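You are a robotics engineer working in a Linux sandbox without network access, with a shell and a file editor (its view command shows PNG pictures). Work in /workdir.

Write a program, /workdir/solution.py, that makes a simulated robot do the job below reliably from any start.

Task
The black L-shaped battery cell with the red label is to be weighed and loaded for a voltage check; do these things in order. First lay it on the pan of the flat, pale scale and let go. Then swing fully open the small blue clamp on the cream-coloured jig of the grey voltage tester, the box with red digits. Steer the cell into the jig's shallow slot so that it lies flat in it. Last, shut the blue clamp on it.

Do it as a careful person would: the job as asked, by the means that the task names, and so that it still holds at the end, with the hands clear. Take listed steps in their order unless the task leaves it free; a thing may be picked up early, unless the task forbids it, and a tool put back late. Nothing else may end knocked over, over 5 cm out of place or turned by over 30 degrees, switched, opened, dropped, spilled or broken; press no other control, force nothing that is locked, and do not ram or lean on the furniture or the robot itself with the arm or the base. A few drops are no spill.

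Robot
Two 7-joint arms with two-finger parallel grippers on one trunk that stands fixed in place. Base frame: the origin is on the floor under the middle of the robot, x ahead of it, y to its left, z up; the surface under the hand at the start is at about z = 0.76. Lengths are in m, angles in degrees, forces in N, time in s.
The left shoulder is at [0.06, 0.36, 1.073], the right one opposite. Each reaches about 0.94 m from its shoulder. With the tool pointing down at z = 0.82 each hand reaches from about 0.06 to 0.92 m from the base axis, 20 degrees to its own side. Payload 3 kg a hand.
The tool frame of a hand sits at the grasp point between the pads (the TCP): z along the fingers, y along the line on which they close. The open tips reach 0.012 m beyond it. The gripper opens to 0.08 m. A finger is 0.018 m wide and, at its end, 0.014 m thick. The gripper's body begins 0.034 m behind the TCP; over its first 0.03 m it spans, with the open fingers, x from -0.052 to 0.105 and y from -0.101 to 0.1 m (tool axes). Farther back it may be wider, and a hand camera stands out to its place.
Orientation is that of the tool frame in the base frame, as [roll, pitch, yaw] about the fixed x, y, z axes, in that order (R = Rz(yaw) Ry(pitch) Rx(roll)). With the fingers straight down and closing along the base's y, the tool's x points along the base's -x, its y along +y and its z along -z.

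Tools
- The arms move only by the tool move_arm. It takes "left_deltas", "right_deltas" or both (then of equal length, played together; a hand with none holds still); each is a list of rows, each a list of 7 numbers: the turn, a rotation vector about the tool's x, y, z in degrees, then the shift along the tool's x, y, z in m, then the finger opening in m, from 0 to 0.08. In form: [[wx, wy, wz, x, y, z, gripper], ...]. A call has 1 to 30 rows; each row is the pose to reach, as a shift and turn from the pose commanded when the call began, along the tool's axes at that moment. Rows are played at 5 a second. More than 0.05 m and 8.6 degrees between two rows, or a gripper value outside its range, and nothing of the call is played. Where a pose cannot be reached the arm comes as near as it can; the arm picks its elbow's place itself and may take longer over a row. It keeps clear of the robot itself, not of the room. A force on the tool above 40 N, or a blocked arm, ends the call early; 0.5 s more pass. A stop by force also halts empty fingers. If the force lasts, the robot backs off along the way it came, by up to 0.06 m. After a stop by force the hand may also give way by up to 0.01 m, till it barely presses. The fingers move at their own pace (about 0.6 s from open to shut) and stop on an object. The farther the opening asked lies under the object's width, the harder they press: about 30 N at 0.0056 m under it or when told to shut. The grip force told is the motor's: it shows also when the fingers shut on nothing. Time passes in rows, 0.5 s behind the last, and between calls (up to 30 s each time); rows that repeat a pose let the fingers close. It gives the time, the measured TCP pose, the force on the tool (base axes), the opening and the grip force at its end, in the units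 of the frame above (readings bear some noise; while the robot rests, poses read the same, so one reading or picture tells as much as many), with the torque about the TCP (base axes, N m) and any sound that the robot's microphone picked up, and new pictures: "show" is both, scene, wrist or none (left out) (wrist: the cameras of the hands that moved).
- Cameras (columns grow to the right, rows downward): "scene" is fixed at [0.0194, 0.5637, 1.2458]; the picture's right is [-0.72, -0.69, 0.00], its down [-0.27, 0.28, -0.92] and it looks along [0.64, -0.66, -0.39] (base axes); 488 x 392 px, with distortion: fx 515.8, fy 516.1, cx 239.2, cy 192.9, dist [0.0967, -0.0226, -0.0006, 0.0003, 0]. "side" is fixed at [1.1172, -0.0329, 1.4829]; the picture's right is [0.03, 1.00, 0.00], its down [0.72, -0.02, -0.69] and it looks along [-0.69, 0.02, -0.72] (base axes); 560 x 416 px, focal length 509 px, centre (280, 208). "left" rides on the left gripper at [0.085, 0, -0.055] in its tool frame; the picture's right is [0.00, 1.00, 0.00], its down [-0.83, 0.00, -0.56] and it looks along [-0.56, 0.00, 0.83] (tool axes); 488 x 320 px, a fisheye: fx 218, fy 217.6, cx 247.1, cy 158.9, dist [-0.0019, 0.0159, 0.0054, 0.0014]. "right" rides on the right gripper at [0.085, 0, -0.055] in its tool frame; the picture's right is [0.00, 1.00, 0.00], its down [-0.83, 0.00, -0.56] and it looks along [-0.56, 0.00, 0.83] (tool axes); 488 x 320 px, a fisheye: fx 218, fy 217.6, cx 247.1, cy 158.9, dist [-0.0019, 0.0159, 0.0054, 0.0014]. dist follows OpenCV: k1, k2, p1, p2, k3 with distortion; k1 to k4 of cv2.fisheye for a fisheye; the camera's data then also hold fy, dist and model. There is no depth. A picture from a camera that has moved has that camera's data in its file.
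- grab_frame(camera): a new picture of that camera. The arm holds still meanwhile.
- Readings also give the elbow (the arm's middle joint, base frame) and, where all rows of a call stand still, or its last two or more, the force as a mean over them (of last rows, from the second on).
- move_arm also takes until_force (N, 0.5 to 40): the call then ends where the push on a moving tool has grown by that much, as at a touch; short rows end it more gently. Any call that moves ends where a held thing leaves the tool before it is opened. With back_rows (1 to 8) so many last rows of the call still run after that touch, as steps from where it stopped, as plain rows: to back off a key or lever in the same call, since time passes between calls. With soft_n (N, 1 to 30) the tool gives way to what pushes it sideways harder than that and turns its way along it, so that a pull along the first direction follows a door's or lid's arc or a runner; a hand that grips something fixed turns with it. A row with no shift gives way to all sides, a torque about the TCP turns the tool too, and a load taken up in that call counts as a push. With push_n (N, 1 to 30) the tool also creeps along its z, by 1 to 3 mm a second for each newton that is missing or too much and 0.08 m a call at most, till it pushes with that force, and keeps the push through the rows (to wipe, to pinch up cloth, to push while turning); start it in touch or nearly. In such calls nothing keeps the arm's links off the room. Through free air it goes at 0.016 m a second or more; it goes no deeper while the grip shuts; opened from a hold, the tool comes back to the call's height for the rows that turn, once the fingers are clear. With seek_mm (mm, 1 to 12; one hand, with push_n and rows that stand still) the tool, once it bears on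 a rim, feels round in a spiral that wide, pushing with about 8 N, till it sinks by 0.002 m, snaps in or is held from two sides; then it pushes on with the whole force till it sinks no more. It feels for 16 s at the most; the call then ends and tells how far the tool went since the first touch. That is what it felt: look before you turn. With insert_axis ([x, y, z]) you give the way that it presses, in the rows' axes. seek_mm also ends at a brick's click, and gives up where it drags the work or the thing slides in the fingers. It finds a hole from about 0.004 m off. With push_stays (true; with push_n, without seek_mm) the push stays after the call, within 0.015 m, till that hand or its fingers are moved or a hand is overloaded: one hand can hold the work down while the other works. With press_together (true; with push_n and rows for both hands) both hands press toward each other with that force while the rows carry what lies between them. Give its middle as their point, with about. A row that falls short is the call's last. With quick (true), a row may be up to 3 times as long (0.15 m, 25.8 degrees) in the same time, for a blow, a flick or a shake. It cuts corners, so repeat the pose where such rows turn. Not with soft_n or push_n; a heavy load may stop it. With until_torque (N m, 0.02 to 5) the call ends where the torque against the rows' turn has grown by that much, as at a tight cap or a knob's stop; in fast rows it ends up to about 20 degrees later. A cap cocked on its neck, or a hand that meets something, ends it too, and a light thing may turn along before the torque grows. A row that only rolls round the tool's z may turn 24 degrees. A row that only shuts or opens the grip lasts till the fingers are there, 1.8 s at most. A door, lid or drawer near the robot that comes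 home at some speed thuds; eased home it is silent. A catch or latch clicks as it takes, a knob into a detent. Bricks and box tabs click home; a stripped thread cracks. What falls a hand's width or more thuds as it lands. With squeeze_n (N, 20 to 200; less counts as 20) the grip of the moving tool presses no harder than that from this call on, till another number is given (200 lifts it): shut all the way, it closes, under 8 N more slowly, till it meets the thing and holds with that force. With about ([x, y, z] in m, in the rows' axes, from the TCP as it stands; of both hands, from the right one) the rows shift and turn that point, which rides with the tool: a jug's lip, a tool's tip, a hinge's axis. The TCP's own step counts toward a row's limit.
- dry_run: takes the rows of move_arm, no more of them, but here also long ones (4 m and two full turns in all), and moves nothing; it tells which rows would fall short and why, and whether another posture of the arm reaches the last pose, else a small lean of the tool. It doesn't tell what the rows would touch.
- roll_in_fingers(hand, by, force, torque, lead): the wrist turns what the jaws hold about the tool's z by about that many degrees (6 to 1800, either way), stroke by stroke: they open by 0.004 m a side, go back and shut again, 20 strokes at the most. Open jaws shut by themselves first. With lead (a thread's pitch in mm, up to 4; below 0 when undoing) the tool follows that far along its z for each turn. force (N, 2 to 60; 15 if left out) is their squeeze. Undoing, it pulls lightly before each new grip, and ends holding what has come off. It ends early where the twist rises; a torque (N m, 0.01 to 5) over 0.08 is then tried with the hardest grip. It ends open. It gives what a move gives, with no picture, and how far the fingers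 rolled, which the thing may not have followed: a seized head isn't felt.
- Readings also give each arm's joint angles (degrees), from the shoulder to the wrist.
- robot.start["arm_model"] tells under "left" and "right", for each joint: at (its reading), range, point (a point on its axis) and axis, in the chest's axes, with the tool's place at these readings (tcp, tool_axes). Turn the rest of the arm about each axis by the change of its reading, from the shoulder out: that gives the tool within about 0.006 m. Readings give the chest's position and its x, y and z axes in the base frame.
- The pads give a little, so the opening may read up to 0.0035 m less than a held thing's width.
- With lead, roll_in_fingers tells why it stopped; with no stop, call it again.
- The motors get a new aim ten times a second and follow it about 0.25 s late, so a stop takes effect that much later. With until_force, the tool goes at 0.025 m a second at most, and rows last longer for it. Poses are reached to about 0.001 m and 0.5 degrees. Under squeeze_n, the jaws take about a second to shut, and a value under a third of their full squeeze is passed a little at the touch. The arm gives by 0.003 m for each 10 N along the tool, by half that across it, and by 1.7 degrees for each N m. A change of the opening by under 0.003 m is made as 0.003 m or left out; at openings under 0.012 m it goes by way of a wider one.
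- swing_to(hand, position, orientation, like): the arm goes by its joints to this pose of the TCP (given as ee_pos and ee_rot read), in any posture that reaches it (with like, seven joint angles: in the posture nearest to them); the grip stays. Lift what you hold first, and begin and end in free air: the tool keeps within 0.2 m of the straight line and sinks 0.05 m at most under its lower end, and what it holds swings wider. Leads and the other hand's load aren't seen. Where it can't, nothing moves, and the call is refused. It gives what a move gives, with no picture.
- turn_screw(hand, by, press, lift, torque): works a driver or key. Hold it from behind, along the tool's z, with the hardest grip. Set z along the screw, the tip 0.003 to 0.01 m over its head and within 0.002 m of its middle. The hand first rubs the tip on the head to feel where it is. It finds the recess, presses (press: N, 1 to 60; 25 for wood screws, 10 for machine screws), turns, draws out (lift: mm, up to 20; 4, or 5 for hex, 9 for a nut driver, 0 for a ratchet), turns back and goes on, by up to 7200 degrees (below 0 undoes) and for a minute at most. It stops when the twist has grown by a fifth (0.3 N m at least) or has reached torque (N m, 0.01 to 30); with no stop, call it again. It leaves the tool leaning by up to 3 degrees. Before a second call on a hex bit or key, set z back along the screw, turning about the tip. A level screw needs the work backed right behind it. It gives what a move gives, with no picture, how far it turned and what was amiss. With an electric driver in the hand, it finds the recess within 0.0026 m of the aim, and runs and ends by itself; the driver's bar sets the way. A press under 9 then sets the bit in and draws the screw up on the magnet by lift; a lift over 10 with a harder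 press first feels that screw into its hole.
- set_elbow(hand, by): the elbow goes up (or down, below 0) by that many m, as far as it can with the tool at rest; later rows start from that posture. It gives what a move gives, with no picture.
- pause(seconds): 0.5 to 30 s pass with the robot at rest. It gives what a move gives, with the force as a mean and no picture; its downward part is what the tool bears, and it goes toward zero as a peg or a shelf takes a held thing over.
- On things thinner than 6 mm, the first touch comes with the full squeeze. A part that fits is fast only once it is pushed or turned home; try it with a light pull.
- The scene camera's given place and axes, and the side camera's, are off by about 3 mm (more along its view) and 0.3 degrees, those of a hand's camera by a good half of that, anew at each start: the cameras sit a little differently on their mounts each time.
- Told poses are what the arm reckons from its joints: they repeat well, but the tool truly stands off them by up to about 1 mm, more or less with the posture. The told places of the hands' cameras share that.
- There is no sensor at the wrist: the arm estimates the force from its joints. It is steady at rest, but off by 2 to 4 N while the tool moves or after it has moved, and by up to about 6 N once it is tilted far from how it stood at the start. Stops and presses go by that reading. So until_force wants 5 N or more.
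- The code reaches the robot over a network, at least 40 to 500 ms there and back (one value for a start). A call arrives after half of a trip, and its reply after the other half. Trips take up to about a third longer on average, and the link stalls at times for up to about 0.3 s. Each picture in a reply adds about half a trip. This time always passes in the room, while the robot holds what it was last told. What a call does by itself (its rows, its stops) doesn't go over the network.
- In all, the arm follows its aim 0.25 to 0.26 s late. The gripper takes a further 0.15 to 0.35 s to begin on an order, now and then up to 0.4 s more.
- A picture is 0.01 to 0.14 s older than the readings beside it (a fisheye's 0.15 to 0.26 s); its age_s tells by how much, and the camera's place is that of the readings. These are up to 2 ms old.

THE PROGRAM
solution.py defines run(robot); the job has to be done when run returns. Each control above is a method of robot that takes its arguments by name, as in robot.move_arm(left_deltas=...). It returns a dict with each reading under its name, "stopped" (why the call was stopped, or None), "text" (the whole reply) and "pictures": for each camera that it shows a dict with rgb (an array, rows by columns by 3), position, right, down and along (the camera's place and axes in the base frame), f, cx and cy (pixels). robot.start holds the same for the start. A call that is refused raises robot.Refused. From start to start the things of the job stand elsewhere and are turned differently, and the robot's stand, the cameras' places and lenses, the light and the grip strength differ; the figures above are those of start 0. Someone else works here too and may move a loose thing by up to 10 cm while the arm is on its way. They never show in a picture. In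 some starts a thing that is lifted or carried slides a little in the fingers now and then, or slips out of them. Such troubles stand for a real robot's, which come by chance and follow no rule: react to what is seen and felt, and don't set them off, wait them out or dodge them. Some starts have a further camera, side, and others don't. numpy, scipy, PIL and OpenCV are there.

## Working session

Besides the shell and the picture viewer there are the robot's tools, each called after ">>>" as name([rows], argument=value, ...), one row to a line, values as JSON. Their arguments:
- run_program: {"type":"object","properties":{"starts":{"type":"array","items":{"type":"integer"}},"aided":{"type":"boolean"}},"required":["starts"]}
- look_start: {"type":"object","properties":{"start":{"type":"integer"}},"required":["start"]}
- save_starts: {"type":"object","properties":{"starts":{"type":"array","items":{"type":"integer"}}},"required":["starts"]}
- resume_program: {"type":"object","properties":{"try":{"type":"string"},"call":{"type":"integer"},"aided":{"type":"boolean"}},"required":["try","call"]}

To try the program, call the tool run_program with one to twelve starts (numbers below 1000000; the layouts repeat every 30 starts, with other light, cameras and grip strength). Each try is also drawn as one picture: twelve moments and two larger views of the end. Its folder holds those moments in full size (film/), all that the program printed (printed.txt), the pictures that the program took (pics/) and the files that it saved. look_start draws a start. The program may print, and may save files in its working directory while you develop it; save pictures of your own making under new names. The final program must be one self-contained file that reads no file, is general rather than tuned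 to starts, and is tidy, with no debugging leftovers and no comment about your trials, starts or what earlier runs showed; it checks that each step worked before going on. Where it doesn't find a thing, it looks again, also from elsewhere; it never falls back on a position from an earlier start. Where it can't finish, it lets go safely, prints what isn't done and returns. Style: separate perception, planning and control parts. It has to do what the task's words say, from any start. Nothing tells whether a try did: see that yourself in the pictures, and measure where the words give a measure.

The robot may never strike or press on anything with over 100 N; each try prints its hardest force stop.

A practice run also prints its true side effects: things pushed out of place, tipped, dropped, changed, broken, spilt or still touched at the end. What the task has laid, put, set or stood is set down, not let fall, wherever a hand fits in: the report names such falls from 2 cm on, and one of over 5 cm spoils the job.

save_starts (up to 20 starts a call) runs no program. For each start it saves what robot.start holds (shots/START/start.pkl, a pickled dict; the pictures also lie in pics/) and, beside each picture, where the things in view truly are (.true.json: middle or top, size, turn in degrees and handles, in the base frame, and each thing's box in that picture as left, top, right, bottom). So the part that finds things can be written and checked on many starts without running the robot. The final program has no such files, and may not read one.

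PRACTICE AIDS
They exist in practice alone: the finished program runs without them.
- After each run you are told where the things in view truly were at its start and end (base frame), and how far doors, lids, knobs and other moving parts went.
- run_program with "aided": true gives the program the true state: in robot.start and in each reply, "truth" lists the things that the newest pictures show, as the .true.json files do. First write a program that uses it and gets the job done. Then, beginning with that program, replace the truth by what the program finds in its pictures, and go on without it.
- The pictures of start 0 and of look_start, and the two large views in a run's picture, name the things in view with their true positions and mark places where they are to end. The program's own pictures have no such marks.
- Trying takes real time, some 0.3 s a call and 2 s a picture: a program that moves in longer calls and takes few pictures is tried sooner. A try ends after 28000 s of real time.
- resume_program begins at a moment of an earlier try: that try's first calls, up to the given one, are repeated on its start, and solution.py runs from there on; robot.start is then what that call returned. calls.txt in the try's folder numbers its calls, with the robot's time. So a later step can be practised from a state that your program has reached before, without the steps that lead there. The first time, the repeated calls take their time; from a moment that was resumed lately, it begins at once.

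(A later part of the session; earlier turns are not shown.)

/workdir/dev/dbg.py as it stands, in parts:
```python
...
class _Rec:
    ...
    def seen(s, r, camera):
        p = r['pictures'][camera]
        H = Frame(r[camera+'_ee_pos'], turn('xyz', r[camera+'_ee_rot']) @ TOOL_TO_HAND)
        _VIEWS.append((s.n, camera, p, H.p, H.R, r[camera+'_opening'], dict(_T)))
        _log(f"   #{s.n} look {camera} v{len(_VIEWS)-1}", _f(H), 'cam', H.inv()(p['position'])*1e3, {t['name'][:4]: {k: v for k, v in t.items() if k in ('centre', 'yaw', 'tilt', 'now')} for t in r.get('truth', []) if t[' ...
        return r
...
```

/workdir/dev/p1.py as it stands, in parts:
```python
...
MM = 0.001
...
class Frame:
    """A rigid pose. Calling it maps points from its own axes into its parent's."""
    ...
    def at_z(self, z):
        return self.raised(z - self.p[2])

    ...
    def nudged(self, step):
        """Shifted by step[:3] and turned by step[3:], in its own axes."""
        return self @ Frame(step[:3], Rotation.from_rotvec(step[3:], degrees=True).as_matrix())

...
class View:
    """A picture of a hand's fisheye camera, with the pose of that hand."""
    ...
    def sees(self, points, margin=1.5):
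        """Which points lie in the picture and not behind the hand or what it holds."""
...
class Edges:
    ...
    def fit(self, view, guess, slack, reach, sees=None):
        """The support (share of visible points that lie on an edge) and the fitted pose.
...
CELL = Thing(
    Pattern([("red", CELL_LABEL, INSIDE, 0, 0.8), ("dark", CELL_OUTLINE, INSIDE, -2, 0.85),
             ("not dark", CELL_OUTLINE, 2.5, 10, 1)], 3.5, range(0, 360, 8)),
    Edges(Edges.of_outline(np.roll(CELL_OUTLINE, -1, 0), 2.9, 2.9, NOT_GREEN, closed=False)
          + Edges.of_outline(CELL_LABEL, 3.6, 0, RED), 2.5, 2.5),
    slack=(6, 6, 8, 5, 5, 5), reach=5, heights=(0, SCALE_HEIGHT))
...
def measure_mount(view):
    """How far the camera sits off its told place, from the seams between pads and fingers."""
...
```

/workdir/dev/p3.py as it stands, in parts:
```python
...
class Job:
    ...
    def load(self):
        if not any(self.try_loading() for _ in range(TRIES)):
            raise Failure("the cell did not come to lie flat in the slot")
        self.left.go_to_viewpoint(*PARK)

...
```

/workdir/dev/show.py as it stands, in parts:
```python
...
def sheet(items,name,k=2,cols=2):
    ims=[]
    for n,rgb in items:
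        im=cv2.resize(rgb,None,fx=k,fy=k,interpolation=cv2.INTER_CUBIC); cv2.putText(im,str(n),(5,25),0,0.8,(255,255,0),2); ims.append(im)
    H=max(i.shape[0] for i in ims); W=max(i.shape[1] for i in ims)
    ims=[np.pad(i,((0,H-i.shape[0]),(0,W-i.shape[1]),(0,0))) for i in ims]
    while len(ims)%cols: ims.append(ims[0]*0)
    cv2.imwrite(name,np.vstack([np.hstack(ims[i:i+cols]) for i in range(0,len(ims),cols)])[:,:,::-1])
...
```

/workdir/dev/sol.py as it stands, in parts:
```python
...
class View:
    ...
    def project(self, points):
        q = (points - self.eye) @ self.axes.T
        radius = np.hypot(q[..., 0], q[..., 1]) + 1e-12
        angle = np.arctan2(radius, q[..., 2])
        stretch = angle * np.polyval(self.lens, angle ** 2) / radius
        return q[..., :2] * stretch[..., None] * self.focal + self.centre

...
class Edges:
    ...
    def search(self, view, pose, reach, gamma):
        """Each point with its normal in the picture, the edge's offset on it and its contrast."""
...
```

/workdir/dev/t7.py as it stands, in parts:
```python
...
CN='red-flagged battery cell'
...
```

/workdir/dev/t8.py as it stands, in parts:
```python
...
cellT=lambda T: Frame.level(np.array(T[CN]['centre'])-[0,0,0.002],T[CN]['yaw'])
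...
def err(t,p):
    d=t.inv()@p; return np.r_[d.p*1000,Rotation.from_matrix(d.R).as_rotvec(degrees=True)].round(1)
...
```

```bash
cd /workdir; sed -e "s/\['stops so far[^]]*\]//" -e 's/cam \[[^]]*\]//' runs/008_start3/log.txt | sed -n '125,330p' | cut -c1-235 | sed -e "s/{'until_force': 6}/UF/" -e "s/'centre'/c/g" -e 's/  */ /g' | head -150
```

```text
 #71 t159.3 l n6 g0.046 [403.3 158.2 834.4] [179.9 0.2 154.3] F [-0.3 0.2 0.9] op 0.0459 0.1 q [-76 -16 114 154 39 24 -23] 
 #72 look left v18 [402.2 157.6 834.4 y-25.7 t0.2] {'red-': {c: [0.413, 0.169, 0.762], 'yaw': -26.0, 'tilt': 0}, 'blue': {c: [0.698, -0.161, 0.796], 'now': -0.0}}
< track cell [414.7 165.5 742.5 y-25.7 t0.0] -> [410.5 169.2 761.4 y-26.2 t1.7] (0.6s)
< pick -> False (1.4s)
> pick
< choose_grip [410.5 169.2 761.4 y-26.2 t0.0] [696.2 223.2 777.1 y-0.0 t0.0] [648.9 -132.1 779.5 y0.3 t0.0] -> 0 (0.0s)
 #73 t162.8 l n2 g0.046 [398.8 160.9 853.6] [180. -0.2 153.9] F [ 0.3 -0.4 0.2] op 0.0459 0.0 q [-62 -13 99 156 31 26 -18] 
 #74 look left v19 [398.8 160.7 853.7 y-26.1 t0.2] {'red-': {c: [0.413, 0.169, 0.762], 'yaw': -26.0, 'tilt': 0}, 'blue': {c: [0.698, -0.161, 0.796], 'now': -0.0}}
< track cell [410.5 169.2 761.4 y-26.2 t0.0] -> [408.9 170.3 764.7 y-25.4 t2.9] (0.6s)
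 #75 t166.3 l n3 g0.046 [397.5 162.5 803.1] [-179.9 -0.2 154.4] F [-0.4 0.2 1.1] op 0.0459 0.1 q [-87 -21 128 153 52 22 -32] 
 #76 look left v20 [397.5 162.6 803.1 y-25.6 t0.2] {'red-': {c: [0.413, 0.169, 0.762], 'yaw': -26.0, 'tilt': 0}, 'blue': {c: [0.698, -0.161, 0.796], 'now': -0.0}}
< track cell [408.9 170.3 764.7 y-25.4 t0.0] -> [413.5 167.3 757.0 y-26.1 t2.0] (0.6s)
 #77 t169.6 l n2 g0.046 [400.5 159.5 792.4] [179.9 0.2 154.1] F [-0.6 0.3 0.6] op 0.0459 0.0 q [-90 -24 132 151 56 21 -35] 
 #78 t172.6 l n12 g0.046 UF [401.3 159.3 772.6] [179.9 0.2 154.1] F [-0.1 -0.6 1. ] op 0.0459 0.1 q [-95 -27 138 149 62 20 -40] stopped in row 11 (left hand): the force on the tool passed 
 #79 t174.0 l n2 g0.046 [401.2 159.2 772.6] [179.9 0.2 154. ] F [-0.2 -0.6 1.1] op 0.0459 0.1 q [-95 -27 138 149 62 20 -40] 
 #80 t176.5 l n5 g0.0 {'squeeze_n': 25} [401.2 159.2 772.6] [179.9 0.3 154. ] F [-0.1 -0.6 0.9] op 0.0352 24.8 q [-95 -27 138 149 62 20 -41] 
 #81 t178.2 l n4 g0.0 [401.1 159.3 805.2] [179.9 0.2 154. ] F [ 0.2 -0.3 -0.6] op 0.0352 25.5 q [-86 -22 127 152 52 22 -32] 
 #82 look left v21 [401.1 159.3 805.2 y-26.0 t0.3] {'red-': {c: [0.412, 0.168, 0.795], 'yaw': -26.0, 'tilt': 0}, 'blue': {c: [0.698, -0.161, 0.796], 'now': -0.0}}
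< track cell [413.4 167.2 793.3 y-26.0 t0.3] -> [412.0 167.9 792.7 y-25.6 t0.6] (0.0s)
< pick -> True (1.2s)
< grip_suits_slot [5.9 12.4 -12.6 y0.4 t0.9] -> True (0.0s)
 #83 t182.7 l n11 g0.0 [445.5 228.1 805.8] [-179.9 0.8 90.1] F [-1.7 -0.8 0.2] op 0.0352 25.3 q [-110 -18 137 151 42 20 -102] 
 #84 t185.4 l n8 g0.0 [701.8 227. 805.3] [-180. 0.8 89. ] F [-0.1 -0.5 0.5] op 0.0352 24.9 q [-133 -49 141 100 42 47 -104] 
 #85 t186.7 l n2 g0.0 [702.5 229.6 806.1] [180. 0.8 89.6] F [-0.2 -0.9 0.9] op 0.0352 25.3 q [-133 -49 140 100 42 47 -104] 
 #86 look left v22 [702.4 229.6 806.0 y-90.4 t0.8] {'red-': {c: [0.715, 0.223, 0.794], 'yaw': -90.0, 'tilt': 4}, 'blue': {c: [0.698, -0.161, 0.796], 'now': -0.0}}
< track cell [714.8 223.4 793.5 y-90.0 t0.1] -> [713.4 223.9 792.9 y-90.5 t4.1] (0.0s)
< track scale [696.2 223.2 777.1 y-0.0 t0.0] -> [698.1 225.3 778.2 y0.2 t0.1] (0.0s)
 #87 t190.8 l n9 g0.0 UF [703.9 231.5 791.4] [179.6 4.4 90.3] F [-0.7 -1. 0.7] op 0.0352 25.0 q [-134 -51 140 99 50 47 -109] stopped in row 9 (left hand): the force on the tool changed 
< lower [716.1 225.3 778.2 y-89.8 t0.0] -> 0.597291434789704 (0.0s)
 #88 t193.1 l n5 g0.046 [704. 231.5 791.5] [179.6 4.4 90.2] F [-0.8 -0.8 1. ] op 0.0459 0.0 q [-134 -51 140 99 50 47 -109] 
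 #89 t194.8 l n4 g0.046 [703.3 231.6 861.1] [179.4 4.5 90.2] F [-0.1 0. -0.3] op 0.0459 0.0 q [-130 -44 135 102 45 52 -106] 
 #90 look left v23 [703.3 231.7 860.9 y-89.8 t4.5] {'red-': {c: [0.717, 0.224, 0.78], 'yaw': -90.0, 'tilt': 0}, 'blue': {c: [0.698, -0.161, 0.796], 'now': -0.0}}
< track cell [716.1 225.3 778.2 y-89.8 t0.0] -> [715.0 225.3 779.0 y-89.9 t0.7] (0.0s)
< track scale [698.1 225.3 778.2 y0.2 t0.0] -> [698.0 225.3 778.0 y0.2 t0.2] (0.0s)
< lies_on_pan [715.0 225.3 779.0 y-89.9 t0.7] [698.0 225.3 778.0 y0.2 t0.2] -> True (0.0s)
< try_weighing -> True (8.3s)
 #91 t198.3 l n5 g0.046 [ 703.5 231.7 1000.8] [179.4 4.5 90.3] F [ 0.1 -0.9 0.4] op 0.0459 0.1 q [-124 -33 125 98 35 64 -100] 
 #92 t201.6 r n12 g0.08 [ 639.3 -152.4 1000. ] [-179.9 -0.2 180. ] F [ 1. -1.3 -0.4] op 0.0799 0.1 q [ 14 16 6 109 -2 56 21] 
 #93 t203.7 r n5 g0.08 [ 639. -152.6 880.3] [ 179.7 0.1 -179.5] F [ 0.8 -0.3 0.4] op 0.0799 0.0 q [ 14 26 6 113 -3 41 21] 
 #94 look right v24 [638.9 -152.6 880.4 y0.5 t0.3] {'red-': {c: [0.717, 0.224, 0.78], 'yaw': -90.0, 'tilt': 0}, 'blue': {c: [0.698, -0.161, 0.796], 'now': -0.0}}
< track jig [648.9 -132.1 779.5 y0.3 t0.0] -> [650.0 -130.8 778.5 y0.0 t0.2] (0.0s)
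< measure_clamp [650.0 -130.8 778.5 y0.0 t0.2] -> 3.0 (0.0s)
> swing_clamp
 #95 t206.6 r n3 g0.04 [ 689.2 -161.4 865.8] [-179.8 0. -180. ] F [-0.2 -0.9 -0.4] op 0.04 0.1 q [ 14 34 4 102 -4 44 20] 
 #96 t208.0 r n2 g0.04 [ 688. -161.3 843.7] [-180. 0.1 179.9] F [0.7 0.3 0.5] op 0.04 0.1 q [ 14 36 4 102 -4 42 20] 
 #97 t210.7 r n9 g0.04 UF [ 688.1 -161.6 821. ] [-180. 0.2 179.9] F [ 0.8 -0.8 1.2] op 0.04 0.0 q [ 14 38 4 102 -4 40 20] 
 #98 t213.5 r n5 g0.0 {'squeeze_n': 20} [ 688.1 -161.1 821.1] [-180. 0.1 179.9] F [-1.1 0.5 1.6] op 0.0178 17.1 q [ 14 38 4 102 -4 40 20] 
 #99 t216.8 r n12 g0.0 [ 730.9 -161.2 838.6] [ 179.9 -0.3 -179.7] F [-9.4 1.1 6.4] op 0.0178 16.6 q [13 43 4 90 -4 47 18] 
 #100 t219.6 r n5 g0.04 [ 730.9 -161.2 838.7] [ 179.9 -0.3 -179.7] F [ 0.5 0.1 -0.4] op 0.04 0.0 q [13 43 4 90 -4 47 18] 
 #101 t221.1 r n3 g0.04 [ 733.1 -162.2 885.9] [ 179.9 -0.3 -179.7] F [ 0.5 0.1 -0.2] op 0.04 0.0 q [13 39 4 90 -3 52 18] 
 #102 t222.5 r n2 g0.04 [ 730.7 -161. 889. ] [ 179.9 -0.3 -179.7] F [ 0.7 0.2 -0.3] op 0.04 0.1 q [13 38 4 90 -3 52 18] 
< swing_clamp 3.0 62 -> None (0.0s)
 #103 t224.3 r n4 g0.08 [ 729.6 -161. 999.8] [ 179.9 -0.3 -179.7] F [0.3 0.2 1. ] op 0.0799 0.2 q [13 30 5 86 -2 64 18] 
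 #104 t226.1 r n4 g0.08 [ 640.1 -151. 999.5] [-179.8 0.4 -179.9] F [0.7 0. 0.6] op 0.0799 0.1 q [ 14 16 6 109 -2 55 21] 
 #105 t228.0 r n5 g0.08 [ 640. -149.9 878.5] [ 179.9 -0.3 -179.9] F [ 0.7 -0.5 0.5] op 0.0799 0.2 q [ 15 26 6 112 -3 42 22] 
 #106 look right v25 [640.0 -150.0 878.7 y0.1 t0.4] {'red-': {c: [0.717, 0.224, 0.78], 'yaw': -90.0, 'tilt': 0}, 'blue': {c: [0.714, -0.161, 0.816], 'now': 61.9}}
< track jig [650.0 -130.8 778.5 y0.0 t0.0] -> [649.8 -130.7 778.7 y0.0 t0.1] (0.0s)
< measure_clamp [649.8 -130.7 778.7 y0.0 t0.1] -> 61.0 (0.0s)
 #107 t231.4 r n5 g0.08 [ 639.8 -150.9 999.9] [ 179.9 -0.3 -180. ] F [ 1. -1.3 0.2] op 0.0799 0.0 q [ 14 16 6 108 -2 56 21] 
 #108 t234.7 r n12 g0.08 [ 378.9 -448.7 1078.9] [179.7 0.1 179.6] F [1.1 0.3 0.2] op 0.0799 0.1 q [ -3 -41 -11 154 -8 66 -8] 
 #109 t236.0 r n2 g0.08 [ 380.6 -450.1 1080.2] [-179.6 0. -179.8] F [1.6 0.6 0.4] op 0.0799 0.1 q [ -4 -41 -11 154 -8 66 -9] 
> try_loading
> pick
< choose_grip [715.0 225.3 779.0 y-89.9 t0.0] [698.1 225.3 778.2 y0.2 t0.0] [649.8 -130.7 778.7 y0.0 t0.0] -> 0 (0.0s)
 #110 t237.9 l n5 g0.046 [702.4 232.4 870.8] [-179.9 0. 90.2] F [-0.6 0.1 1.6] op 0.0459 0.0 q [-127 -45 132 101 41 54 -103] 
 #111 look left v26 [702.4 232.3 871.0 y-89.8 t0.1] {'red-': {c: [0.717, 0.224, 0.78], 'yaw': -90.0, 'tilt': 0}, 'blue': {c: [0.714, -0.161, 0.816], 'now': 61.9}}
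< track cell [715.0 225.3 779.0 y-89.9 t0.0] -> [715.0 225.2 779.0 y-89.9 t1.0] (0.0s)
 #112 t240.9 l n3 g0.046 [702.4 233.3 816.5] [-179.9 0. 90.2] F [-0.2 -0.4 2.3] op 0.0459 0.0 q [-130 -50 136 100 45 50 -105] 
 #113 look left v27 [702.4 233.2 816.5 y-89.8 t0.1] {'red-': {c: [0.717, 0.224, 0.78], 'yaw': -90.0, 'tilt': 0}, 'blue': {c: [0.714, -0.161, 0.816], 'now': 61.9}}
< track cell [715.0 225.2 779.0 y-89.9 t0.0] -> [715.6 225.1 778.9 y-89.7 t0.5] (0.0s)
 #114 t243.6 l n2 g0.046 [703.6 232.1 815.2] [-179.9 0. 90.2] F [-0.6 0.2 1.7] op 0.0459 0.0 q [-130 -51 136 99 45 50 -105] 
 #115 t247.0 l n12 g0.046 UF [703.1 232.5 790.4] [179.9 0.3 90.2] F [ 0.2 -0.8 2.2] op 0.0459 0.1 q [-131 -53 137 99 48 48 -106] stopped in row 12 (left hand): the force on the tool changed 
 #116 t248.4 l n2 g0.046 [703.1 232.5 790.5] [179.8 0.3 90.2] F [ 0.1 -0.8 2.2] op 0.0459 0.1 q [-131 -53 137 99 48 48 -106] 
 #117 t251.0 l n5 g0.0 {'squeeze_n': 25} [703.1 232.5 790.6] [179.9 0.3 90.2] F [ 0.3 -0.9 1.9] op 0.0352 25.3 q [-131 -53 137 99 48 48 -106] 
 #118 t252.3 l n2 g0.0 [703.4 232.9 805.2] [179.8 -0.4 90.2] F [ 0.2 -0.1 0.2] op 0.0352 25.3 q [-130 -52 136 99 46 49 -105] 
 #119 look left v28 [703.2 232.9 805.0 y-89.8 t0.4] {'red-': {c: [0.716, 0.225, 0.794], 'yaw': -89.0, 'tilt': 1}, 'blue': {c: [0.714, -0.161, 0.816], 'now': 61.9}}
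< track cell [715.8 225.5 793.0 y-89.8 t0.4] -> [714.8 225.4 792.6 y-89.6 t1.5] (0.6s)
< pick -> True (0.6s)
< grip_suits_slot [7.6 11.5 -12.3 y0.2 t1.3] -> True (0.0s)
 #120 t256.8 l n8 g0.0 [445.8 234.1 806.5] [179.1 1.2 90. ] F [ 0.5 -0.5 0.2] op 0.0352 24.8 q [-102 -22 130 151 52 22 -110] 
 #121 t259.7 l n10 g0.0 [ 447.7 -122.8 805.2] [179.1 1.2 90. ] F [-0.7 0.3 1. ] op 0.0352 24.8 q [-88 -45 138 110 45 42 -67] 
 #122 t261.1 l n2 g0.0 [ 446.6 -122.4 805.6] [179. 0.5 90.1] F [-0.2 0.5 1.6] op 0.0352 25.5 q [-88 -45 138 109 45 42 -66] 
 #123 t263.2 l n6 g0.0 [ 638. -123.3 804.9] [179.3 1.2 89.6] F [-0.8 -0.5 0.2] op 0.0352 24.4 q [-114 -65 139 70 44 59 -70] 
 #124 look left v29 [637.9 -123.3 804.9 y-90.4 t1.4] {'red-': {c: [0.65, -0.132, 0.794], 'yaw': -90.0, 'tilt': 1}, 'blue': {c: [0.714, -0.161, 0.816], 'now': 61.9}}
< track cell [649.5 -131.3 792.9 y-90.2 t0.3] -> [649.5 -131.1 793.3 y-90.0 t0.9] (0.0s)
> line_up
 #125 look left v30 [637.9 -123.4 805.0 y-90.4 t1.4] {'red-': {c: [0.65, -0.132, 0.795], 'yaw': -90.0, 'tilt': 1}, 'blue': {c: [0.714, -0.161, 0.816], 'now': 61.9}}
< track cell [649.5 -131.2 793.4 y-90.0 t0.9] -> [649.4 -131.1 793.2 y-90.0 t0.6] (0.0s)
< track jig [649.8 -130.7 778.7 y0.0 t0.0] -> [649.7 -129.1 778.5 y0.1 t0.2] (0.0s)
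 #126 t267.3 l n2 g0.0 [ 637.9 -120.6 797.9] [179.7 0.8 89.6] F [-0.5 -0.3 0.6] op 0.0352 24.3 q [-114 -66 139 70 44 59 -70] 
 #127 look left v31 [638.0 -120.7 797.9 y-90.4 t0.9] {'red-': {c: [0.65, -0.13, 0.787], 'yaw': -90.0, 'tilt': 1}, 'blue': {c: [0.714, -0.161, 0.816], 'now': 61.9}}
< track cell [649.4 -128.3 786.0 y-90.0 t0.2] -> [649.5 -128.9 786.6 y-90.1 t0.1] (0.0s)
< track jig [649.7 -129.1 778.5 y0.1 t0.0] -> [649.8 -129.3 778.7 y0.0 t0.1] (0.0s)
 #128 t270.1 l n2 g0.0 [ 638.4 -121.7 796.4] [179.7 0.8 90. ] F [-0.3 -0.6 0.5] op 0.0352 25.1 q [-115 -65 141 69 43 58 -69] 
 #129 look left v32 [638.8 -121.5 796.9 y-89.9 t0.9] {'red-': {c: [0.651, -0.13, 0.786], 'yaw': -90.0, 'tilt': 1}, 'blue': {c: [0.714, -0.161, 0.816], 'now': 61.9}}
< track cell [650.4 -129.6 785.6 y-89.6 t0.2] -> [650.1 -129.4 785.0 y-89.8 t0.1] (0.6s)
< track jig [649.8 -129.3 778.7 y0.0 t0.0] -> [649.7 -129.2 778.5 y-0.0 t0.2] (0.0s)
 #130 t273.5 l n2 g0.0 [ 638.9 -121.4 796.8] [179.7 0.8 89.6] F [-0.3 -0.8 0.9] op 0.0352 25.1 q [-115 -65 141 69 42 58 -69] 
 #131 look left v33 [638.8 -121.5 796.8 y-90.4 t0.9] {'red-': {c: [0.651, -0.13, 0.786], 'yaw': -90.0, 'tilt': 1}, 'blue': {c: [0.714, -0.161, 0.816], 'now': 61.9}}
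< track cell [650.0 -129.5 784.9 y-90.3 t0.0] -> [650.1 -129.9 784.3 y-90.7 t0.2] (0.0s)
< track jig [649.7 -129.2 778.5 y-0.0 t0.0] -> [649.8 -129.3 778.1 y0.1 t0.1] (0.0s)
 #132 t276.2 l n2 g0.0 [ 638.2 -120.6 797.5] [179.5 0.6 90.5] F [-0.5 -1. 0.9] op 0.0352 24.5 q [-115 -65 141 70 42 58 -68] 
 #133 look left v34 [638.2 -120.6 797.6 y-89.5 t0.8] {'red-': {c: [0.651, -0.129, 0.787], 'yaw': -89.0, 'tilt': 1}, 'blue': {c: [0.714, -0.161, 0.816], 'now': 61.9}}
< track cell [649.7 -128.8 785.1 y-89.8 t0.1] -> [649.7 -128.2 786.2 y-89.4 t0.2] (0.0s)
< track jig [649.8 -129.3 778.1 y0.1 t0.0] -> [649.7 -129.1 778.4 y0.0 t0.1] (0.0s)
 #134 t278.9 l n2 g0.0 [ 637.5 -121.4 797.8] [179.5 0.6 90. ] F [ 0. -1.1 1.3] op 0.0352 24.5 q [-115 -65 141 70 42 58 -69] 
 #135 look left v35 [637.5 -121.4 797.7 y-90.0 t0.8] {'red-': {c: [0.65, -0.13, 0.787], 'yaw': -90.0, 'tilt': 1}, 'blue': {c: [0.714, -0.161, 0.816], 'now': 61.9}}
< track cell [648.9 -129.1 786.3 y-89.9 t0.2] -> [649.0 -129.2 785.8 y-89.9 t0.3] (0.0s)
< track jig [649.7 -129.1 778.4 y0.0 t0.0] -> [649.7 -129.2 778.3 y0.0 t0.1] (0.0s)
< line_up -> True (0.8s)
 #136 t282.4 l n6 g0.0 UF [ 638.8 -122.3 790.7] [179.4 0.7 90. ] F [-0.3 -1. 2.6] op 0.0352 24.8 q [-115 -66 141 69 43 58 -69] stopped in row 6 (left hand): the force on the tool changed 
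< lower [649.7 -129.2 778.3 y-90.0 t0.0] -> 0.5367380204960304 (0.0s)
 #137 t284.8 l n5 g0.046 [ 638.1 -121.3 791. ] [179.4 0.7 90. ] F [ 0. -0.8 2.1] op 0.0459 0.0 q [-115 -66 141 69 43 58 -69] 
 #138 t286.5 l n4 g0.046 [ 637.9 -121. 860.9] [179.3 0.8 90. ] F [0.6 0.5 0.6] op 0.0459 0.2 q [-112 -60 137 72 41 63 -69] 
 #139 look left v36 [638.0 -121.0 860.6 y-90.0 t1.1] {'red-': {c: [0.65, -0.13, 0.78], 'yaw': -90.0, 'tilt': 0}, 'blue': {c: [0.714, -0.161, 0.816], 'now': 61.9}}
< track jig [649.7 -129.2 778.3 y0.0 t0.0] -> [649.3 -128.9 778.7 y0.0 t0.2] (0.0s)
< track cell [649.7 -129.2 778.3 y-90.0 t0.0] -> [649.2 -129.2 779.4 y-90.0 t2.2] (0.0s)
< lies_in_slot [649.2 -129.2 779.4 y-90.0 t2.2] [649.3 -128.9 778.7 y0.0 t0.2] -> False (0.0s)
< try_loading -> False (1.5s)
> try_loading
> pick
< choose_grip [649.2 -129.2 779.4 y-90.0 t2.2] [698.1 225.3 778.2 y0.2 t0.0] [649.7 -129.2 778.3 y0.0 t0.0] -> 0 (0.0s)
 #140 t289.2 l n2 g0.046 [ 638.5 -119.3 871.3] [-178.9 1.8 90.1] F [0.4 0.1 1.1] op 0.0459 0.2 q [-114 -59 138 71 42 65 -69] 
 #141 look left v37 [638.5 -119.3 871.3 y-89.9 t2.1] {'red-': {c: [0.65, -0.13, 0.78], 'yaw': -90.0, 'tilt': 0}, 'blue': {c: [0.714, -0.161, 0.816], 'now': 61.9}}
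< track cell [649.2 -129.2 779.4 y-90.0 t2.2] -> [649.2 -129.0 779.6 y-90.1 t2.3] (0.0s)
 #142 t292.1 l n3 g0.046 [ 637. -121.1 817.8] [-179.9 0.2 89.5] F [-0.1 0.3 1.2] op 0.0459 0.1 q [-114 -64 139 70 43 61 -69] 
 #143 look left v38 [636.9 -121.2 818.1 y-90.5 t0.2] {'red-': {c: [0.65, -0.13, 0.78], 'yaw': -90.0, 'tilt': 0}, 'blue': {c: [0.714, -0.161, 0.816], 'now': 61.9}}
< track cell [649.2 -129.0 779.6 y-90.1 t0.0] -> [649.5 -130.0 778.8 y-89.8 t1.2] (0.0s)
 #144 t294.9 l n2 g0.046 [ 636.6 -123. 814.2] [179.7 -0.1 90.5] F [-0.2 -0.1 2.2] op 0.0459 0.0 q [-113 -65 138 69 43 61 -68] 
 #145 t298.3 l n12 g0.046 UF [ 637.5 -122. 790.6] [-179.9 0.2 90. ] F [-0.4 0. 2.6] op 0.0459 0.0 q [-114 -67 139 68 44 60 -69] stopped in row 12 (left hand): the force on the tool changed 
 #146 t299.7 l n2 g0.046 [ 637.5 -122.2 790.7] [-179.9 0.2 90. ] F [-0.3 -0.5 2.3] op 0.0459 0.1 q [-114 -67 139 68 44 60 -69] 
 #147 t302.2 l n5 g0.0 {'squeeze_n': 25} [ 637.2 -122.3 791. ] [-179.7 0. 90. ] F [-0.1 0.1 1.3] op 0.0352 23.7 q [-114 -67 139 68 44 60 -69] 
 #148 t303.8 l n2 g0.0 [ 636.4 -121.8 804.8] [179.6 0. 90. ] F [-0.2 0.7 0.2] op 0.0352 23.8 q [-113 -66 138 69 44 60 -69] 
 #149 look left v39 [636.5 -121.8 804.9 y-90.0 t0.4] {'red-': {c: [0.649, -0.13, 0.794], 'yaw': -90.0, 'tilt': 1}, 'blue': {c: [0.714, -0.161, 0.816], 'now': 61.9}}
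< track cell [649.1 -129.3 793.0 y-90.0 t0.4] -> [648.3 -128.8 793.2 y-89.7 t0.7] (0.0s)
< pick -> True (0.1s)
< grip_suits_slot [7.0 11.7 -11.8 y0.3 t0.6] -> True (0.0s)
 #150 look left v40 [636.5 -121.8 804.9 y-90.0 t0.4] {'red-': {c: [0.649, -0.13, 0.794], 'yaw': -90.0, 'tilt': 1}, 'blue': {c: [0.714, -0.161, 0.816], 'now': 61.9}}
< track cell [648.3 -128.8 793.2 y-89.7 t0.7] -> [648.3 -128.7 793.2 y-89.7 t0.8] (0.0s)
> line_up
 #151 look left v41 [636.5 -121.8 804.9 y-90.0 t0.4] {'red-': {c: [0.649, -0.13, 0.794], 'yaw': -90.0, 'tilt': 1}, 'blue': {c: [0.714, -0.161, 0.816], 'now': 61.9}}
< track cell [648.3 -128.7 793.2 y-89.7 t0.8] -> [648.3 -128.8 793.2 y-89.7 t0.7] (0.0s)
< track jig [649.7 -129.2 778.3 y0.0 t0.0] -> [649.6 -129.1 778.5 y0.1 t0.1] (0.0s)
 #152 t309.1 l n2 g0.0 [ 637.9 -122.2 798. ] [-179.8 0.6 90. ] F [-0.2 0.7 1.1] op 0.0352 24.3 q [-114 -66 139 68 44 60 -69] 
 #153 look left v42 [637.9 -122.1 797.9 y-90.0 t0.5] {'red-': {c: [0.65, -0.13, 0.787], 'yaw': -90.0, 'tilt': 0}, 'blue': {c: [0.714, -0.161, 0.816], 'now': 61.9}}
< track cell [649.6 -129.2 786.1 y-89.7 t0.4] -> [649.2 -129.4 786.0 y-89.9 t0.7] (0.0s)
< track jig [649.6 -129.1 778.5 y0.1 t0.0] -> [649.7 -129.2 778.2 y0.1 t0.2] (0.0s)
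< line_up -> True (0.1s)
 #154 t312.6 l n6 g0.0 UF [ 638.4 -122.4 790.8] [179.9 0.8 90. ] F [-0.9 -0.5 2.4] op 0.0352 24.1 q [-114 -67 139 68 45 59 -69] stopped in row 5 (left hand): the force on the tool changed 
< lower [649.7 -129.2 778.2 y-89.9 t0.0] -> 0.767917911049576 (0.0s)
```

```bash
cd /workdir; ls runs/008_start3; grep -n "passed" runs/008_start3/log.txt | cut -c1-600; grep -n -i "stop" runs/008_start3/calls.txt | head -30; head -20 runs/008_start3/calls.txt; grep -n "until_force" runs/008_start3/log.txt | cut -c1-330
```

```text
calls.txt
film
film.png
log.txt
pics
printed.txt
solution.py
views.pkl
29:   #17 t44.4 l n12 g0.046 {'until_force': 6} [507.7 192.4 772.3] [ 179.9   -0.2 -167.9] F [-0.5  1.1 -0.1] op 0.0459 0.1 q [ 13  25   6 139  -9  16  39] stopped in row 12 (left hand): the force on the tool passed  ['stops so far: 1, the hardest at 40 N']
138:   #78 t172.6 l n12 g0.046 {'until_force': 6} [401.3 159.3 772.6] [179.9   0.2 154.1] F [-0.1 -0.6  1. ] op 0.0459 0.1 q [-95 -27 138 149  62  20 -40] stopped in row 11 (left hand): the force on the tool passed  ['stops so far: 2, the hardest at 40 N']
1 1.5 s move_arm
2 2.6 s move_arm
3 4.8 s move_arm
4 6.0 s move_arm
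5 8.7 s move_arm
6 10.0 s move_arm
7 11.9 s move_arm
8 13.1 s move_arm
9 15.2 s move_arm
10 16.4 s move_arm
11 32.4 s move_arm
12 34.3 s move_arm
13 35.6 s move_arm
14 37.9 s move_arm
15 39.0 s move_arm
16 41.1 s move_arm
17 44.4 s move_arm
18 45.7 s move_arm
19 48.3 s move_arm
20 49.9 s move_arm
29:   #17 t44.4 l n12 g0.046 {'until_force': 6} [507.7 192.4 772.3] [ 179.9   -0.2 -167.9] F [-0.5  1.1 -0.1] op 0.0459 0.1 q [ 13  25   6 139  -9  16  39] stopped in row 12 (left hand): the force on the tool passed  ['stops so far: 1, the hardest at 40 N']
68:   #38 t89.2 l n12 g0.046 {'until_force': 6} [505.5 190.5 772.3] [ 179.9    0.3 -167.3] F [0.3 0.9 0.9] op 0.0459 0.1 q [  8  25  10 140 -16  16  45] stopped in row 11 (left hand): the force on the tool changed ['stops so far: 1, the hardest at 40 N']
81:   #46 t108.7 l n15 g0.0 {'until_force': 6} [494.3 216.2 772.5] [179.6  -1.5  68.5] F [-0.9  0.   2.1] op 0.037 25.1 q [-16  27  28 141 -44  20 -60] stopped in row 15 (left hand): the force on the tool changed ['stops so far: 1, the hardest at 40 N']
108:   #62 t141.6 l n12 g0.046 {'until_force': 6} [405.3 158.4 772.5] [179.9  -0.3 153.7] F [0.8 0.1 1.3] op 0.0459 0.1 q [-94 -28 137 148  62  22 -40] stopped in row 11 (left hand): the force on the tool changed ['stops so far: 1, the hardest at 40 N']
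138:   #78 t172.6 l n12 g0.046 {'until_force': 6} [401.3 159.3 772.6] [179.9   0.2 154.1] F [-0.1 -0.6  1. ] op 0.0459 0.1 q [-95 -27 138 149  62  20 -40] stopped in row 11 (left hand): the force on the tool passed  ['stops so far: 2, the hardest at 40 N']
152:   #87 t190.8 l n9 g0.0 {'until_force': 6} [703.9 231.5 791.4] [179.6   4.4  90.3] F [-0.7 -1.   0.7] op 0.0352 25.0 q [-134  -51  140   99   50   47 -109] stopped in row 9 (left hand): the force on the tool changed  ['stops so far: 2, the hardest at 40 N']
170:   #97 t210.7 r n9 g0.04 {'until_force': 6} [ 688.1 -161.6  821. ] [-180.     0.2  179.9] F [ 0.8 -0.8  1.2] op 0.04 0.0 q [ 14  38   4 102  -4  40  20]  ['stops so far: 2, the hardest at 40 N']
196:   #115 t247.0 l n12 g0.046 {'until_force': 6} [703.1 232.5 790.4] [179.9   0.3  90.2] F [ 0.2 -0.8  2.2] op 0.0459 0.1 q [-131  -53  137   99   48   48 -106] stopped in row 12 (left hand): the force on the tool changed ['stops so far: 2, the hardest at 40 N']
235:   #136 t282.4 l n6 g0.0 {'until_force': 6} [ 638.8 -122.3  790.7] [179.4   0.7  90. ] F [-0.3 -1.   2.6] op 0.0352 24.8 q [-115  -66  141   69   43   58  -69] stopped in row 6 (left hand): the force on the tool changed  ['stops so far: 2, the hardest at 40 N']
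254:   #145 t298.3 l n12 g0.046 {'until_force': 6} [ 637.5 -122.   790.6] [-179.9    0.2   90. ] F [-0.4  0.   2.6] op 0.0459 0.0 q [-114  -67  139   68   44   60  -69] stopped in row 12 (left hand): the force on the tool changed ['stops so far: 2, the hardest at 40 N']
273:   #154 t312.6 l n6 g0.0 {'until_force': 6} [ 638.4 -122.4  790.8] [179.9   0.8  90. ] F [-0.9 -0.5  2.4] op 0.0352 24.1 q [-114  -67  139   68   45   59  -69] stopped in row 5 (left hand): the force on the tool changed  ['stops so far: 2, the hardest at 40 N']
292:   #165 t337.0 r n9 g0.04 {'until_force': 6} [ 729.3 -161.7  836.8] [-179.9   -0.1 -179.9] F [ 0.6 -0.5  0.7] op 0.04 0.0 q [12 43  5 91 -5 47 19]  ['stops so far: 2, the hardest at 40 N']
```

```bash
cd /workdir; cat dev/t8.py; echo ------; cat dev/t7.py; echo -----; cat dev/show.py; echo ----; cat dev/data.py; python3 -c "
import pickle
s=pickle.load(open('shots/0/start.pkl','rb'))
import pprint
pprint.pprint(s['arm_model']['left'])"
```

```text
from t7 import *; import time,sys
V=allviews()
cellT=lambda T: Frame.level(np.array(T[CN]['centre'])-[0,0,0.002],T[CN]['yaw'])
jigT=lambda T: Frame.level(T['tester jig']['top'])
scaleT=lambda T: Frame.level(np.array(T['small steel-top scale']['centre'])+[0,0,0.009])
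def err(t,p):
    d=t.inv()@p; return np.r_[d.p*1000,Rotation.from_matrix(d.R).as_rotvec(degrees=True)].round(1)
if __name__=='__main__':
  th,tr={'c':(CELL,cellT),'j':(JIG,jigT),'s':(SCALE,scaleT)}[sys.argv[1]]; names=sys.argv[2].split(','); tt=time.time(); k=0
  for i,n,v,T in V:
    if n not in names: continue
    t=tr(T); k+=1
    sc,r=th.pattern.best_match(v,np.array([0.55,0.05,0.76+th.heights[0]*MM]),0.42)
    vis=v.sees(t(th.edges.points)).mean()
    if r is None: print(i,n,'vis %.2f none'%vis); continue
    su,p=th.edges.fit(v,r,th.slack,th.reach); e=err(t,p)
    if len(sys.argv)>3 and (sc<0.15 and vis<0.7): continue
    print(i,n,'vis %.2f score %.2f sup %.2f'%(vis,sc,su),e if abs(e).max()<30 else 'WRONG')
  print((time.time()-tt)/k)
------
from data import *; from p1 import *; import json
CN='red-flagged battery cell'
def truth_of(i):
    T={}
    for f in glob.glob(f'/workdir/shots/{i}/pics/*.true.json'):
        j=json.load(open(f)); j=j if isinstance(j,list) else j.get('things',j)
        for t in j: T[t['name']]=t
    T.setdefault('small steel-top scale',dict(centre=list(np.array(T['tester jig']['top'])+[0.05,0.355,-0.009])))
    return T
def allviews():
    V=[]; mount={}
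    for i,s,p,H,op in shots(Frame,turn):
        H=hand_of(p,Frame); mount[i,s]=measure_mount(View(p,H,op))
        V.append((i,'start'+s[0].upper(),View(p,H,op,mount[i,s]),truth_of(i)))
    for i,n,p,H,op,T,side in run6(Frame): V.append((i,n,View(p,H,op,mount[i,side]),{**truth_of(i),**T}))
    return V
if __name__=='__main__':
    V=allviews(); C={}
    g=lambda x0,x1,y0,y1,z: at_height(np.stack(np.meshgrid(np.linspace(x0,x1,6),np.linspace(y0,y1,6)),-1),z)*MM
    for i,n,v,T in V:
        if n not in('startL','startR','surveyL','surveyR','Aabove','jig0','onpan'): continue
        c=Frame.level(np.array(T[CN]['centre'])-[0,0,0.002],T[CN]['yaw']); j=Frame.level(T['tester jig']['top']); s=Frame.level(T['small steel-top scale']['centre'])
        for k,P in dict(label=c(g(-26,-4,-18,-8,4)),body=c(g(16,42,-24,20,4)),cream=j(g(-40,20,-60,60,0)),blue=j(g(52,72,-22,-16,17)),scale=s(g(-50,90,-70,70,9)),mat=j(g(-380,-310,-100,400,-18)),mat2=j(g(-100,-70,-100,400,-18)),gauge=j(g(-40,0,120,240,10))).items():
            if k in('cream','blue') and n not in('startR','surveyR','jig0'): continue
            if k in('scale','gauge') and n not in('startL','surveyL'): continue
            m=v.sees(P)
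            if m.mean()>0.8: C.setdefault(k,[]).append(v.colours(v.project(P))[m])
    for k,a in C.items():
        b=np.array([np.median(x,0) for x in a]); a=np.vstack(a)
        for nm,x in(('px',a),('med',b)):
            r,gr,bl=x.T; S=r+gr+bl+30
            q=lambda z:np.percentile(z,[0,2,50,98,100] if nm=='med' else [1,5,50,95,99])
            print(f'{k:6}{nm:4}',len(x),'lum',q(x.mean(1)).round(),'r-g',(q((r-gr)/S)*100).round(1),'g-b',(q((gr-bl)/S)*100).round(1),'green',(q((gr-(r+bl)/2)/S)*100).round(1))
-----
import pickle,cv2,numpy as np,sys
def sheet(items,name,k=2,cols=2):
    ims=[]
    for n,rgb in items:
        im=cv2.resize(rgb,None,fx=k,fy=k,interpolation=cv2.INTER_CUBIC); cv2.putText(im,str(n),(5,25),0,0.8,(255,255,0),2); ims.append(im)
    H=max(i.shape[0] for i in ims); W=max(i.shape[1] for i in ims)
    ims=[np.pad(i,((0,H-i.shape[0]),(0,W-i.shape[1]),(0,0))) for i in ims]
    while len(ims)%cols: ims.append(ims[0]*0)
    cv2.imwrite(name,np.vstack([np.hstack(ims[i:i+cols]) for i in range(0,len(ims),cols)])[:,:,::-1])
if __name__=='__main__':
    P=pickle.load(open(sys.argv[1]+'/pics.pkl','rb'))
    k=float(sys.argv[2]); cols=int(sys.argv[3]); sel=sys.argv[4:]
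    sheet([(p[0],p[1]['rgb']) for p in P if not sel or p[0] in sel],'v/a.png',k,cols)
----
import pickle,glob,sys,numpy as np
sys.path.insert(0,'/workdir/dev')
np.set_printoptions(precision=2,suppress=True,linewidth=200)
DOWN=np.diag([-1.,1,-1])
def shots(Frame,turn):
    for i in range(30):
        S=pickle.load(open(f'/workdir/shots/{i}/start.pkl','rb'))
        for s in('left','right'):
            yield i,s,S['pictures'][s],Frame(S[s+'_ee_pos'],turn('xyz',S[s+'_ee_rot'])@DOWN),S[s+'_opening']
def run6(Frame,starts=(1,2,3,4,5,7,8,9,16,18,23)):
    for i in starts:
        for n,p,P,R,T,side,op,vis in pickle.load(open(f'/workdir/runs/006_start{i}/pics.pkl','rb')):
            yield i,n,p,Frame(P,R@DOWN),op,T,side
_a=np.array([-0.5614,0,0.8275]); _a/=np.linalg.norm(_a); _r=np.array([0,1.,0]); AT=np.array([_r,np.cross(_a,_r),_a])
def hand_of(p,Frame):
    u,_,vt=np.linalg.svd(np.array([p['right'],p['down'],p['along']])); R=(u@vt).T@AT
    return Frame(p['position']-R@np.array([0.085,0,-0.055]),R@DOWN)
_run6=run6
def run6(Frame,*a):
    for i,n,p,H,op,T,side in _run6(Frame,*a): yield i,n,p,hand_of(p,Frame),op,T,side
{'at': [20.81, -5.24, 4.95, 135.59, 0.58, 49.54, 25.46],
 'axis': [[0.0, 0.0, -1.0],
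          [0.3553, 0.9348, 0.0],
          [0.0854, -0.0324, -0.9958],
          [0.4343, 0.9007, 0.0079],
          [-0.6884, 0.3263, 0.6478],
          [0.4285, 0.9036, 0.0002],
          [-0.0014, 0.0004, 1.0]],
 'point': [[0.06, 0.36, 0.0],
           [0.06, 0.36, 0.0],
           [0.033, 0.3703, 0.3147],
           [0.107, 0.3345, 0.3222],
           [0.4193, 0.1856, 0.1363],
           [0.4193, 0.1856, 0.1363],
           [0.4989, 0.1478, 0.0294]],
 'range': [[-164.0, 164.0],
           [-99.0, 99.0],
           [-164.0, 164.0],
           [6.0, 174.0],
           [-164.0, 164.0],
           [-33.0, 179.0],
           [-209.0, 119.0]],
 'slides': [False, False, False, False, False, False, False],
 'tcp': [0.4991, 0.1478, -0.0706],
 'tool_axes': [[-1.0, -0.0015, -0.0014],
               [-0.0015, 1.0, -0.0004],
               [0.0014, -0.0004, -1.0]]}
```

```bash
cd /workdir/dev; cat > t13.py <<'EOF'
from t8 import *
import p1
def run_views(path, start):
    out=[]; mount={}
    for n,side,p,P,R,op,T in pickle.load(open(path,'rb')):
        H=Frame(P,R)
        if side not in mount and op>0.07: mount[side]=measure_mount(View(p,H,op))
        out.append((start,f'c{n}{side[0]}',View(p,H,op,mount.get(side) if mount.get(side) is not None else np.zeros(3)),T))
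    return out
ALL=V+run_views('/workdir/runs/008_start3/views.pkl',3)
if __name__=='__main__':
    from collections import Counter
    print(Counter(n for i,n,v,T in V))
    rng=np.random.default_rng(0)
    groups={}
    for i,n,v,T in ALL:
        if CN not in T or 'centre' not in T[CN]: continue
        t=cellT(T); vis=v.sees(t(CELL.edges.points)).mean()
        if vis<0.5: continue
        if abs(t.p[2]-0.76)<0.0015: surf='mat'; t=t.at_z(0.76)
        elif abs(t.p[2]-0.778)<0.0015 and v.opening>0.04: surf='pan' if t.p[1]>0.05 else 'slot'; t=t.at_z(0.778)
        else: surf='held'
        h=(v.hand.p[2]-t.p[2])*1000
        key=(surf,'far' if h>150 else 'mid' if h>60 else 'near' if h>20 else 'grip')
        for name,slack in dict(free=(6,6,8,5,5,5),flat=(6,6,0.5,0.3,0.3,5)).items():
            g=t.nudged(np.r_[rng.normal(0,1.5,2)*MM,0,0,0,rng.normal(0,1.5)])
            su,p=CELL.edges.fit(v,g,slack,5)
            groups.setdefault(key+(name,),[]).append(np.r_[err(t,p),su])
    for k in sorted(groups):
        a=np.array(groups[k]); print(k,len(a),'\n   mean',a.mean(0),'\n   std ',a.std(0),'\n   max ',abs(a).max(0), 'minsup %.2f'%a[:,6].min())
EOF
python3 t13.py
```

```text
Counter({'startL': 30, 'startR': 30, 'Aabove': 17, 'Anear': 17, 'Alifted': 16, 'Babove': 16, 'Bnear': 16, 'Blifted': 16, 'surveyL': 11, 'surveyR': 11, 'Afront': 11, 'Aover': 11, 'onpan': 11, 'jig0': 11, 'jigmid': 11, 'jigopen': 11, 'Bfront': 11, 'Bover': 11, 'hover': 11, 'seated': 11, 'jup': 11, 'loaded': 11, 'done': 11, 'Alost': 6, 'Blost': 6})
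('held', 'grip', 'flat') 97 
   mean [-0.14 -0.12 -0.22  0.03  0.09  0.27  0.84] 
   std  [1.14 0.88 0.55 0.08 0.25 0.44 0.13] 
   max  [3.9 4.1 1.5 0.2 1.  1.1 1. ] minsup 0.52
('held', 'grip', 'free') 97 
   mean [ 0.06 -0.   -0.16  0.31 -0.07  0.16  0.83] 
   std  [1.44 0.89 1.04 1.02 1.03 1.1  0.14] 
   max  [5.1 2.5 2.9 4.6 4.1 5.2 1. ] minsup 0.19
('held', 'mid', 'flat') 6 
   mean [-0.18  0.33  0.55 -0.17 -0.03  0.1   0.89] 
   std  [1.36 0.71 0.37 0.07 0.09 0.28 0.07] 
   max  [2.6  1.5  1.   0.2  0.2  0.5  0.95] minsup 0.77
('held', 'mid', 'free') 6 
   mean [-0.45 -1.12  2.72 -3.53 -1.07 -0.35  0.99] 
   std  [1.3  1.13 1.5  1.07 0.87 0.28 0.01] 
   max  [2.7  2.6  5.   5.1  1.8  0.7  0.99] minsup 0.96
('held', 'near', 'flat') 1 
   mean [-0.4  -1.4  -0.5   0.    0.2  -0.2   0.98] 
   std  [0. 0. 0. 0. 0. 0. 0.] 
   max  [0.4  1.4  0.5  0.   0.2  0.2  0.98] minsup 0.98
('held', 'near', 'free') 1 
   mean [-0.3  -1.4  -0.6   0.    0.3  -0.2   0.98] 
   std  [0. 0. 0. 0. 0. 0. 0.] 
   max  [0.3  1.4  0.6  0.   0.3  0.2  0.98] minsup 0.98
('mat', 'far', 'flat') 61 
   mean [ 0.42  0.25 -0.04 -0.    0.02 -0.68  0.79] 
   std  [2.37 2.4  0.07 0.01 0.06 1.82 0.09] 
   max  [5.6  7.5  0.2  0.1  0.2  4.8  0.95] minsup 0.59
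('mat', 'far', 'free') 61 
   mean [ 0.32  0.13 -0.23 -0.68 -0.08 -0.7   0.81] 
   std  [3.35 2.52 5.85 4.16 2.77 1.83 0.09] 
   max  [11.7   6.9  17.9  24.9   7.1   5.2   0.97] minsup 0.42
('mat', 'mid', 'flat') 40 
   mean [-0.68 -0.22 -0.44  0.03  0.12  0.01  0.76] 
   std  [0.85 1.6  0.22 0.07 0.14 0.88 0.07] 
   max  [2.1  9.   0.9  0.1  0.3  2.1  0.88] minsup 0.50
('mat', 'mid', 'free') 40 
   mean [-0.14 -0.31 -0.72 -0.75  0.37 -0.79  0.81] 
   std  [1.72 1.32 3.24 2.61 2.12 1.18 0.06] 
   max  [ 4.2   4.8  10.2   7.1   8.4   2.8   0.96] minsup 0.68
('mat', 'near', 'flat') 36 
   mean [ 0.18  0.35 -0.53  0.07  0.08  0.39  0.78] 
   std  [0.82 0.67 0.34 0.08 0.14 0.4  0.12] 
   max  [3.2  2.1  1.1  0.2  0.3  1.2  0.91] minsup 0.12
('mat', 'near', 'free') 36 
   mean [ 0.89  0.02 -1.54 -0.14 -0.83  0.03  0.85] 
   std  [1.5  0.91 1.33 1.29 1.18 1.04 0.13] 
   max  [5.1  3.4  3.7  3.4  2.9  5.1  0.95] minsup 0.15
('pan', 'mid', 'flat') 26 
   mean [-0.66 -0.58 -0.24 -0.02  0.27  0.05  0.99] 
   std  [0.77 0.86 0.24 0.04 0.1  0.23 0.01] 
   max  [2.1 2.1 0.8 0.1 0.4 0.6 1. ] minsup 0.96
('pan', 'mid', 'free') 26 
   mean [-0.83 -0.58  0.1  -0.03  0.79  0.03  0.99] 
   std  [0.67 0.86 0.56 0.19 0.17 0.21 0.01] 
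   max  [2.2 2.1 1.2 0.5 1.1 0.5 1. ] minsup 0.96
('pan', 'near', 'flat') 13 
   mean [-0.22 -0.3  -0.09 -0.04  0.18  0.07  0.99] 
   std  [1.   0.79 0.69 0.06 0.12 0.23 0.01] 
   max  [2.1  1.5  1.3  0.1  0.4  0.4  0.99] minsup 0.98
('pan', 'near', 'free') 13 
   mean [-0.31 -0.31 -0.05 -0.12  0.27  0.06  0.99] 
   std  [0.95 0.78 0.89 0.25 0.15 0.22 0.01] 
   max  [2.   1.5  1.8  0.5  0.4  0.4  0.99] minsup 0.98
('slot', 'mid', 'flat') 29 
   mean [ 0.12 -0.77  0.51 -0.05 -0.18 -0.21  0.86] 
   std  [1.11 0.74 0.31 0.06 0.19 0.46 0.08] 
   max  [2.6  2.   1.2  0.2  0.5  1.6  0.99] minsup 0.71
('slot', 'mid', 'free') 29 
   mean [ 0.13 -2.39  3.02 -2.4  -0.93 -0.27  0.94] 
   std  [0.97 1.4  2.19 1.16 0.7  0.32 0.04] 
   max  [2.6 4.1 7.8 4.4 1.9 1.1 1. ] minsup 0.86
('slot', 'near', 'flat') 1 
   mean [-0.2  -0.5   0.8   0.   -0.5   0.1   0.94] 
   std  [0. 0. 0. 0. 0. 0. 0.] 
   max  [0.2  0.5  0.8  0.   0.5  0.1  0.94] minsup 0.94
('slot', 'near', 'free') 1 
   mean [ 0.   -0.5   0.8   0.   -1.2   0.2   0.91] 
   std  [0. 0. 0. 0. 0. 0. 0.] 
   max  [0.   0.5  0.8  0.   1.2  0.2  0.91] minsup 0.91
```

```bash
cd /workdir/dev; cat > ov.py <<'EOF'
import cv2, numpy as np
def overlay(v, edges, pose, k=4, pad=25, gain=1.0, truth=None, size=None):
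    pts,normal,off,con=edges.search(v,pose,0.8,2.2)
    px=v.project(pose(pts)); vis=v.sees(pose(pts))
    x0,y0=np.maximum(px.min(0)-pad,0).astype(int); x1,y1=(px.max(0)+pad).astype(int)
    crop=(v.rgb[y0:y1,x0:x1]*gain).clip(0,255).astype(np.uint8)
    if size: k=size/max(crop.shape[:2])
    im=cv2.resize(crop,None,fx=k,fy=k,interpolation=cv2.INTER_CUBIC)
    for p,n,o,c,s in zip(px,normal,off,con,vis):
        q=((p-(x0,y0)+0.5)*k-0.5); e=((p+n*o-(x0,y0)+0.5)*k-0.5)
        col=(120,120,255) if not s else (255,255,0) if abs(o)<1.2 and c>1.2 else (255,0,255)
        cv2.circle(im,tuple(np.round(q).astype(int)),1,col,-1)
        if s: cv2.line(im,tuple(np.round(q).astype(int)),tuple(np.round(e).astype(int)),col,1)
    return im
EOF
cat > t14.py <<'EOF'
from t13 import *; from ov import overlay; from show import sheet
items=[]
for i,n,v,T in ALL:
    if CN not in T or 'centre' not in T[CN]: continue
    t=cellT(T); vis=v.sees(t(CELL.edges.points)).mean()
    if vis<0.5 or abs(t.p[2]-0.76)>0.0015: continue
    t=t.at_z(0.76); h=(v.hand.p[2]-t.p[2])*1000
    if h>150: continue
    su,p=CELL.edges.fit(v,t,(6,6,0.5,0.3,0.3,5),5); e=err(t,p)
    if su<0.7 or abs(e[:2]).max()>2.2:
        print(i,n,round(su,2),e); items.append((f'{i} {n} {su:.2f}',overlay(v,CELL.edges,p,size=520,gain=1.5)))
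sheet(items[:9],'../v/a.png',1,3)
EOF
python3 t14.py
```

```text
9 Anear 0.12 [ 3.2 -2.   0.  -0.   0.  -0.2]
16 Aabove 0.63 [-0.7  0.3 -0.1  0.  -0.   1.3]
16 Alost 0.64 [-1.1 -1.8  0.1  0.   0.1 -0.5]
3 c30l 0.61 [ 0.2  1.1 -0.9  0.  -0.3 -1.3]
```

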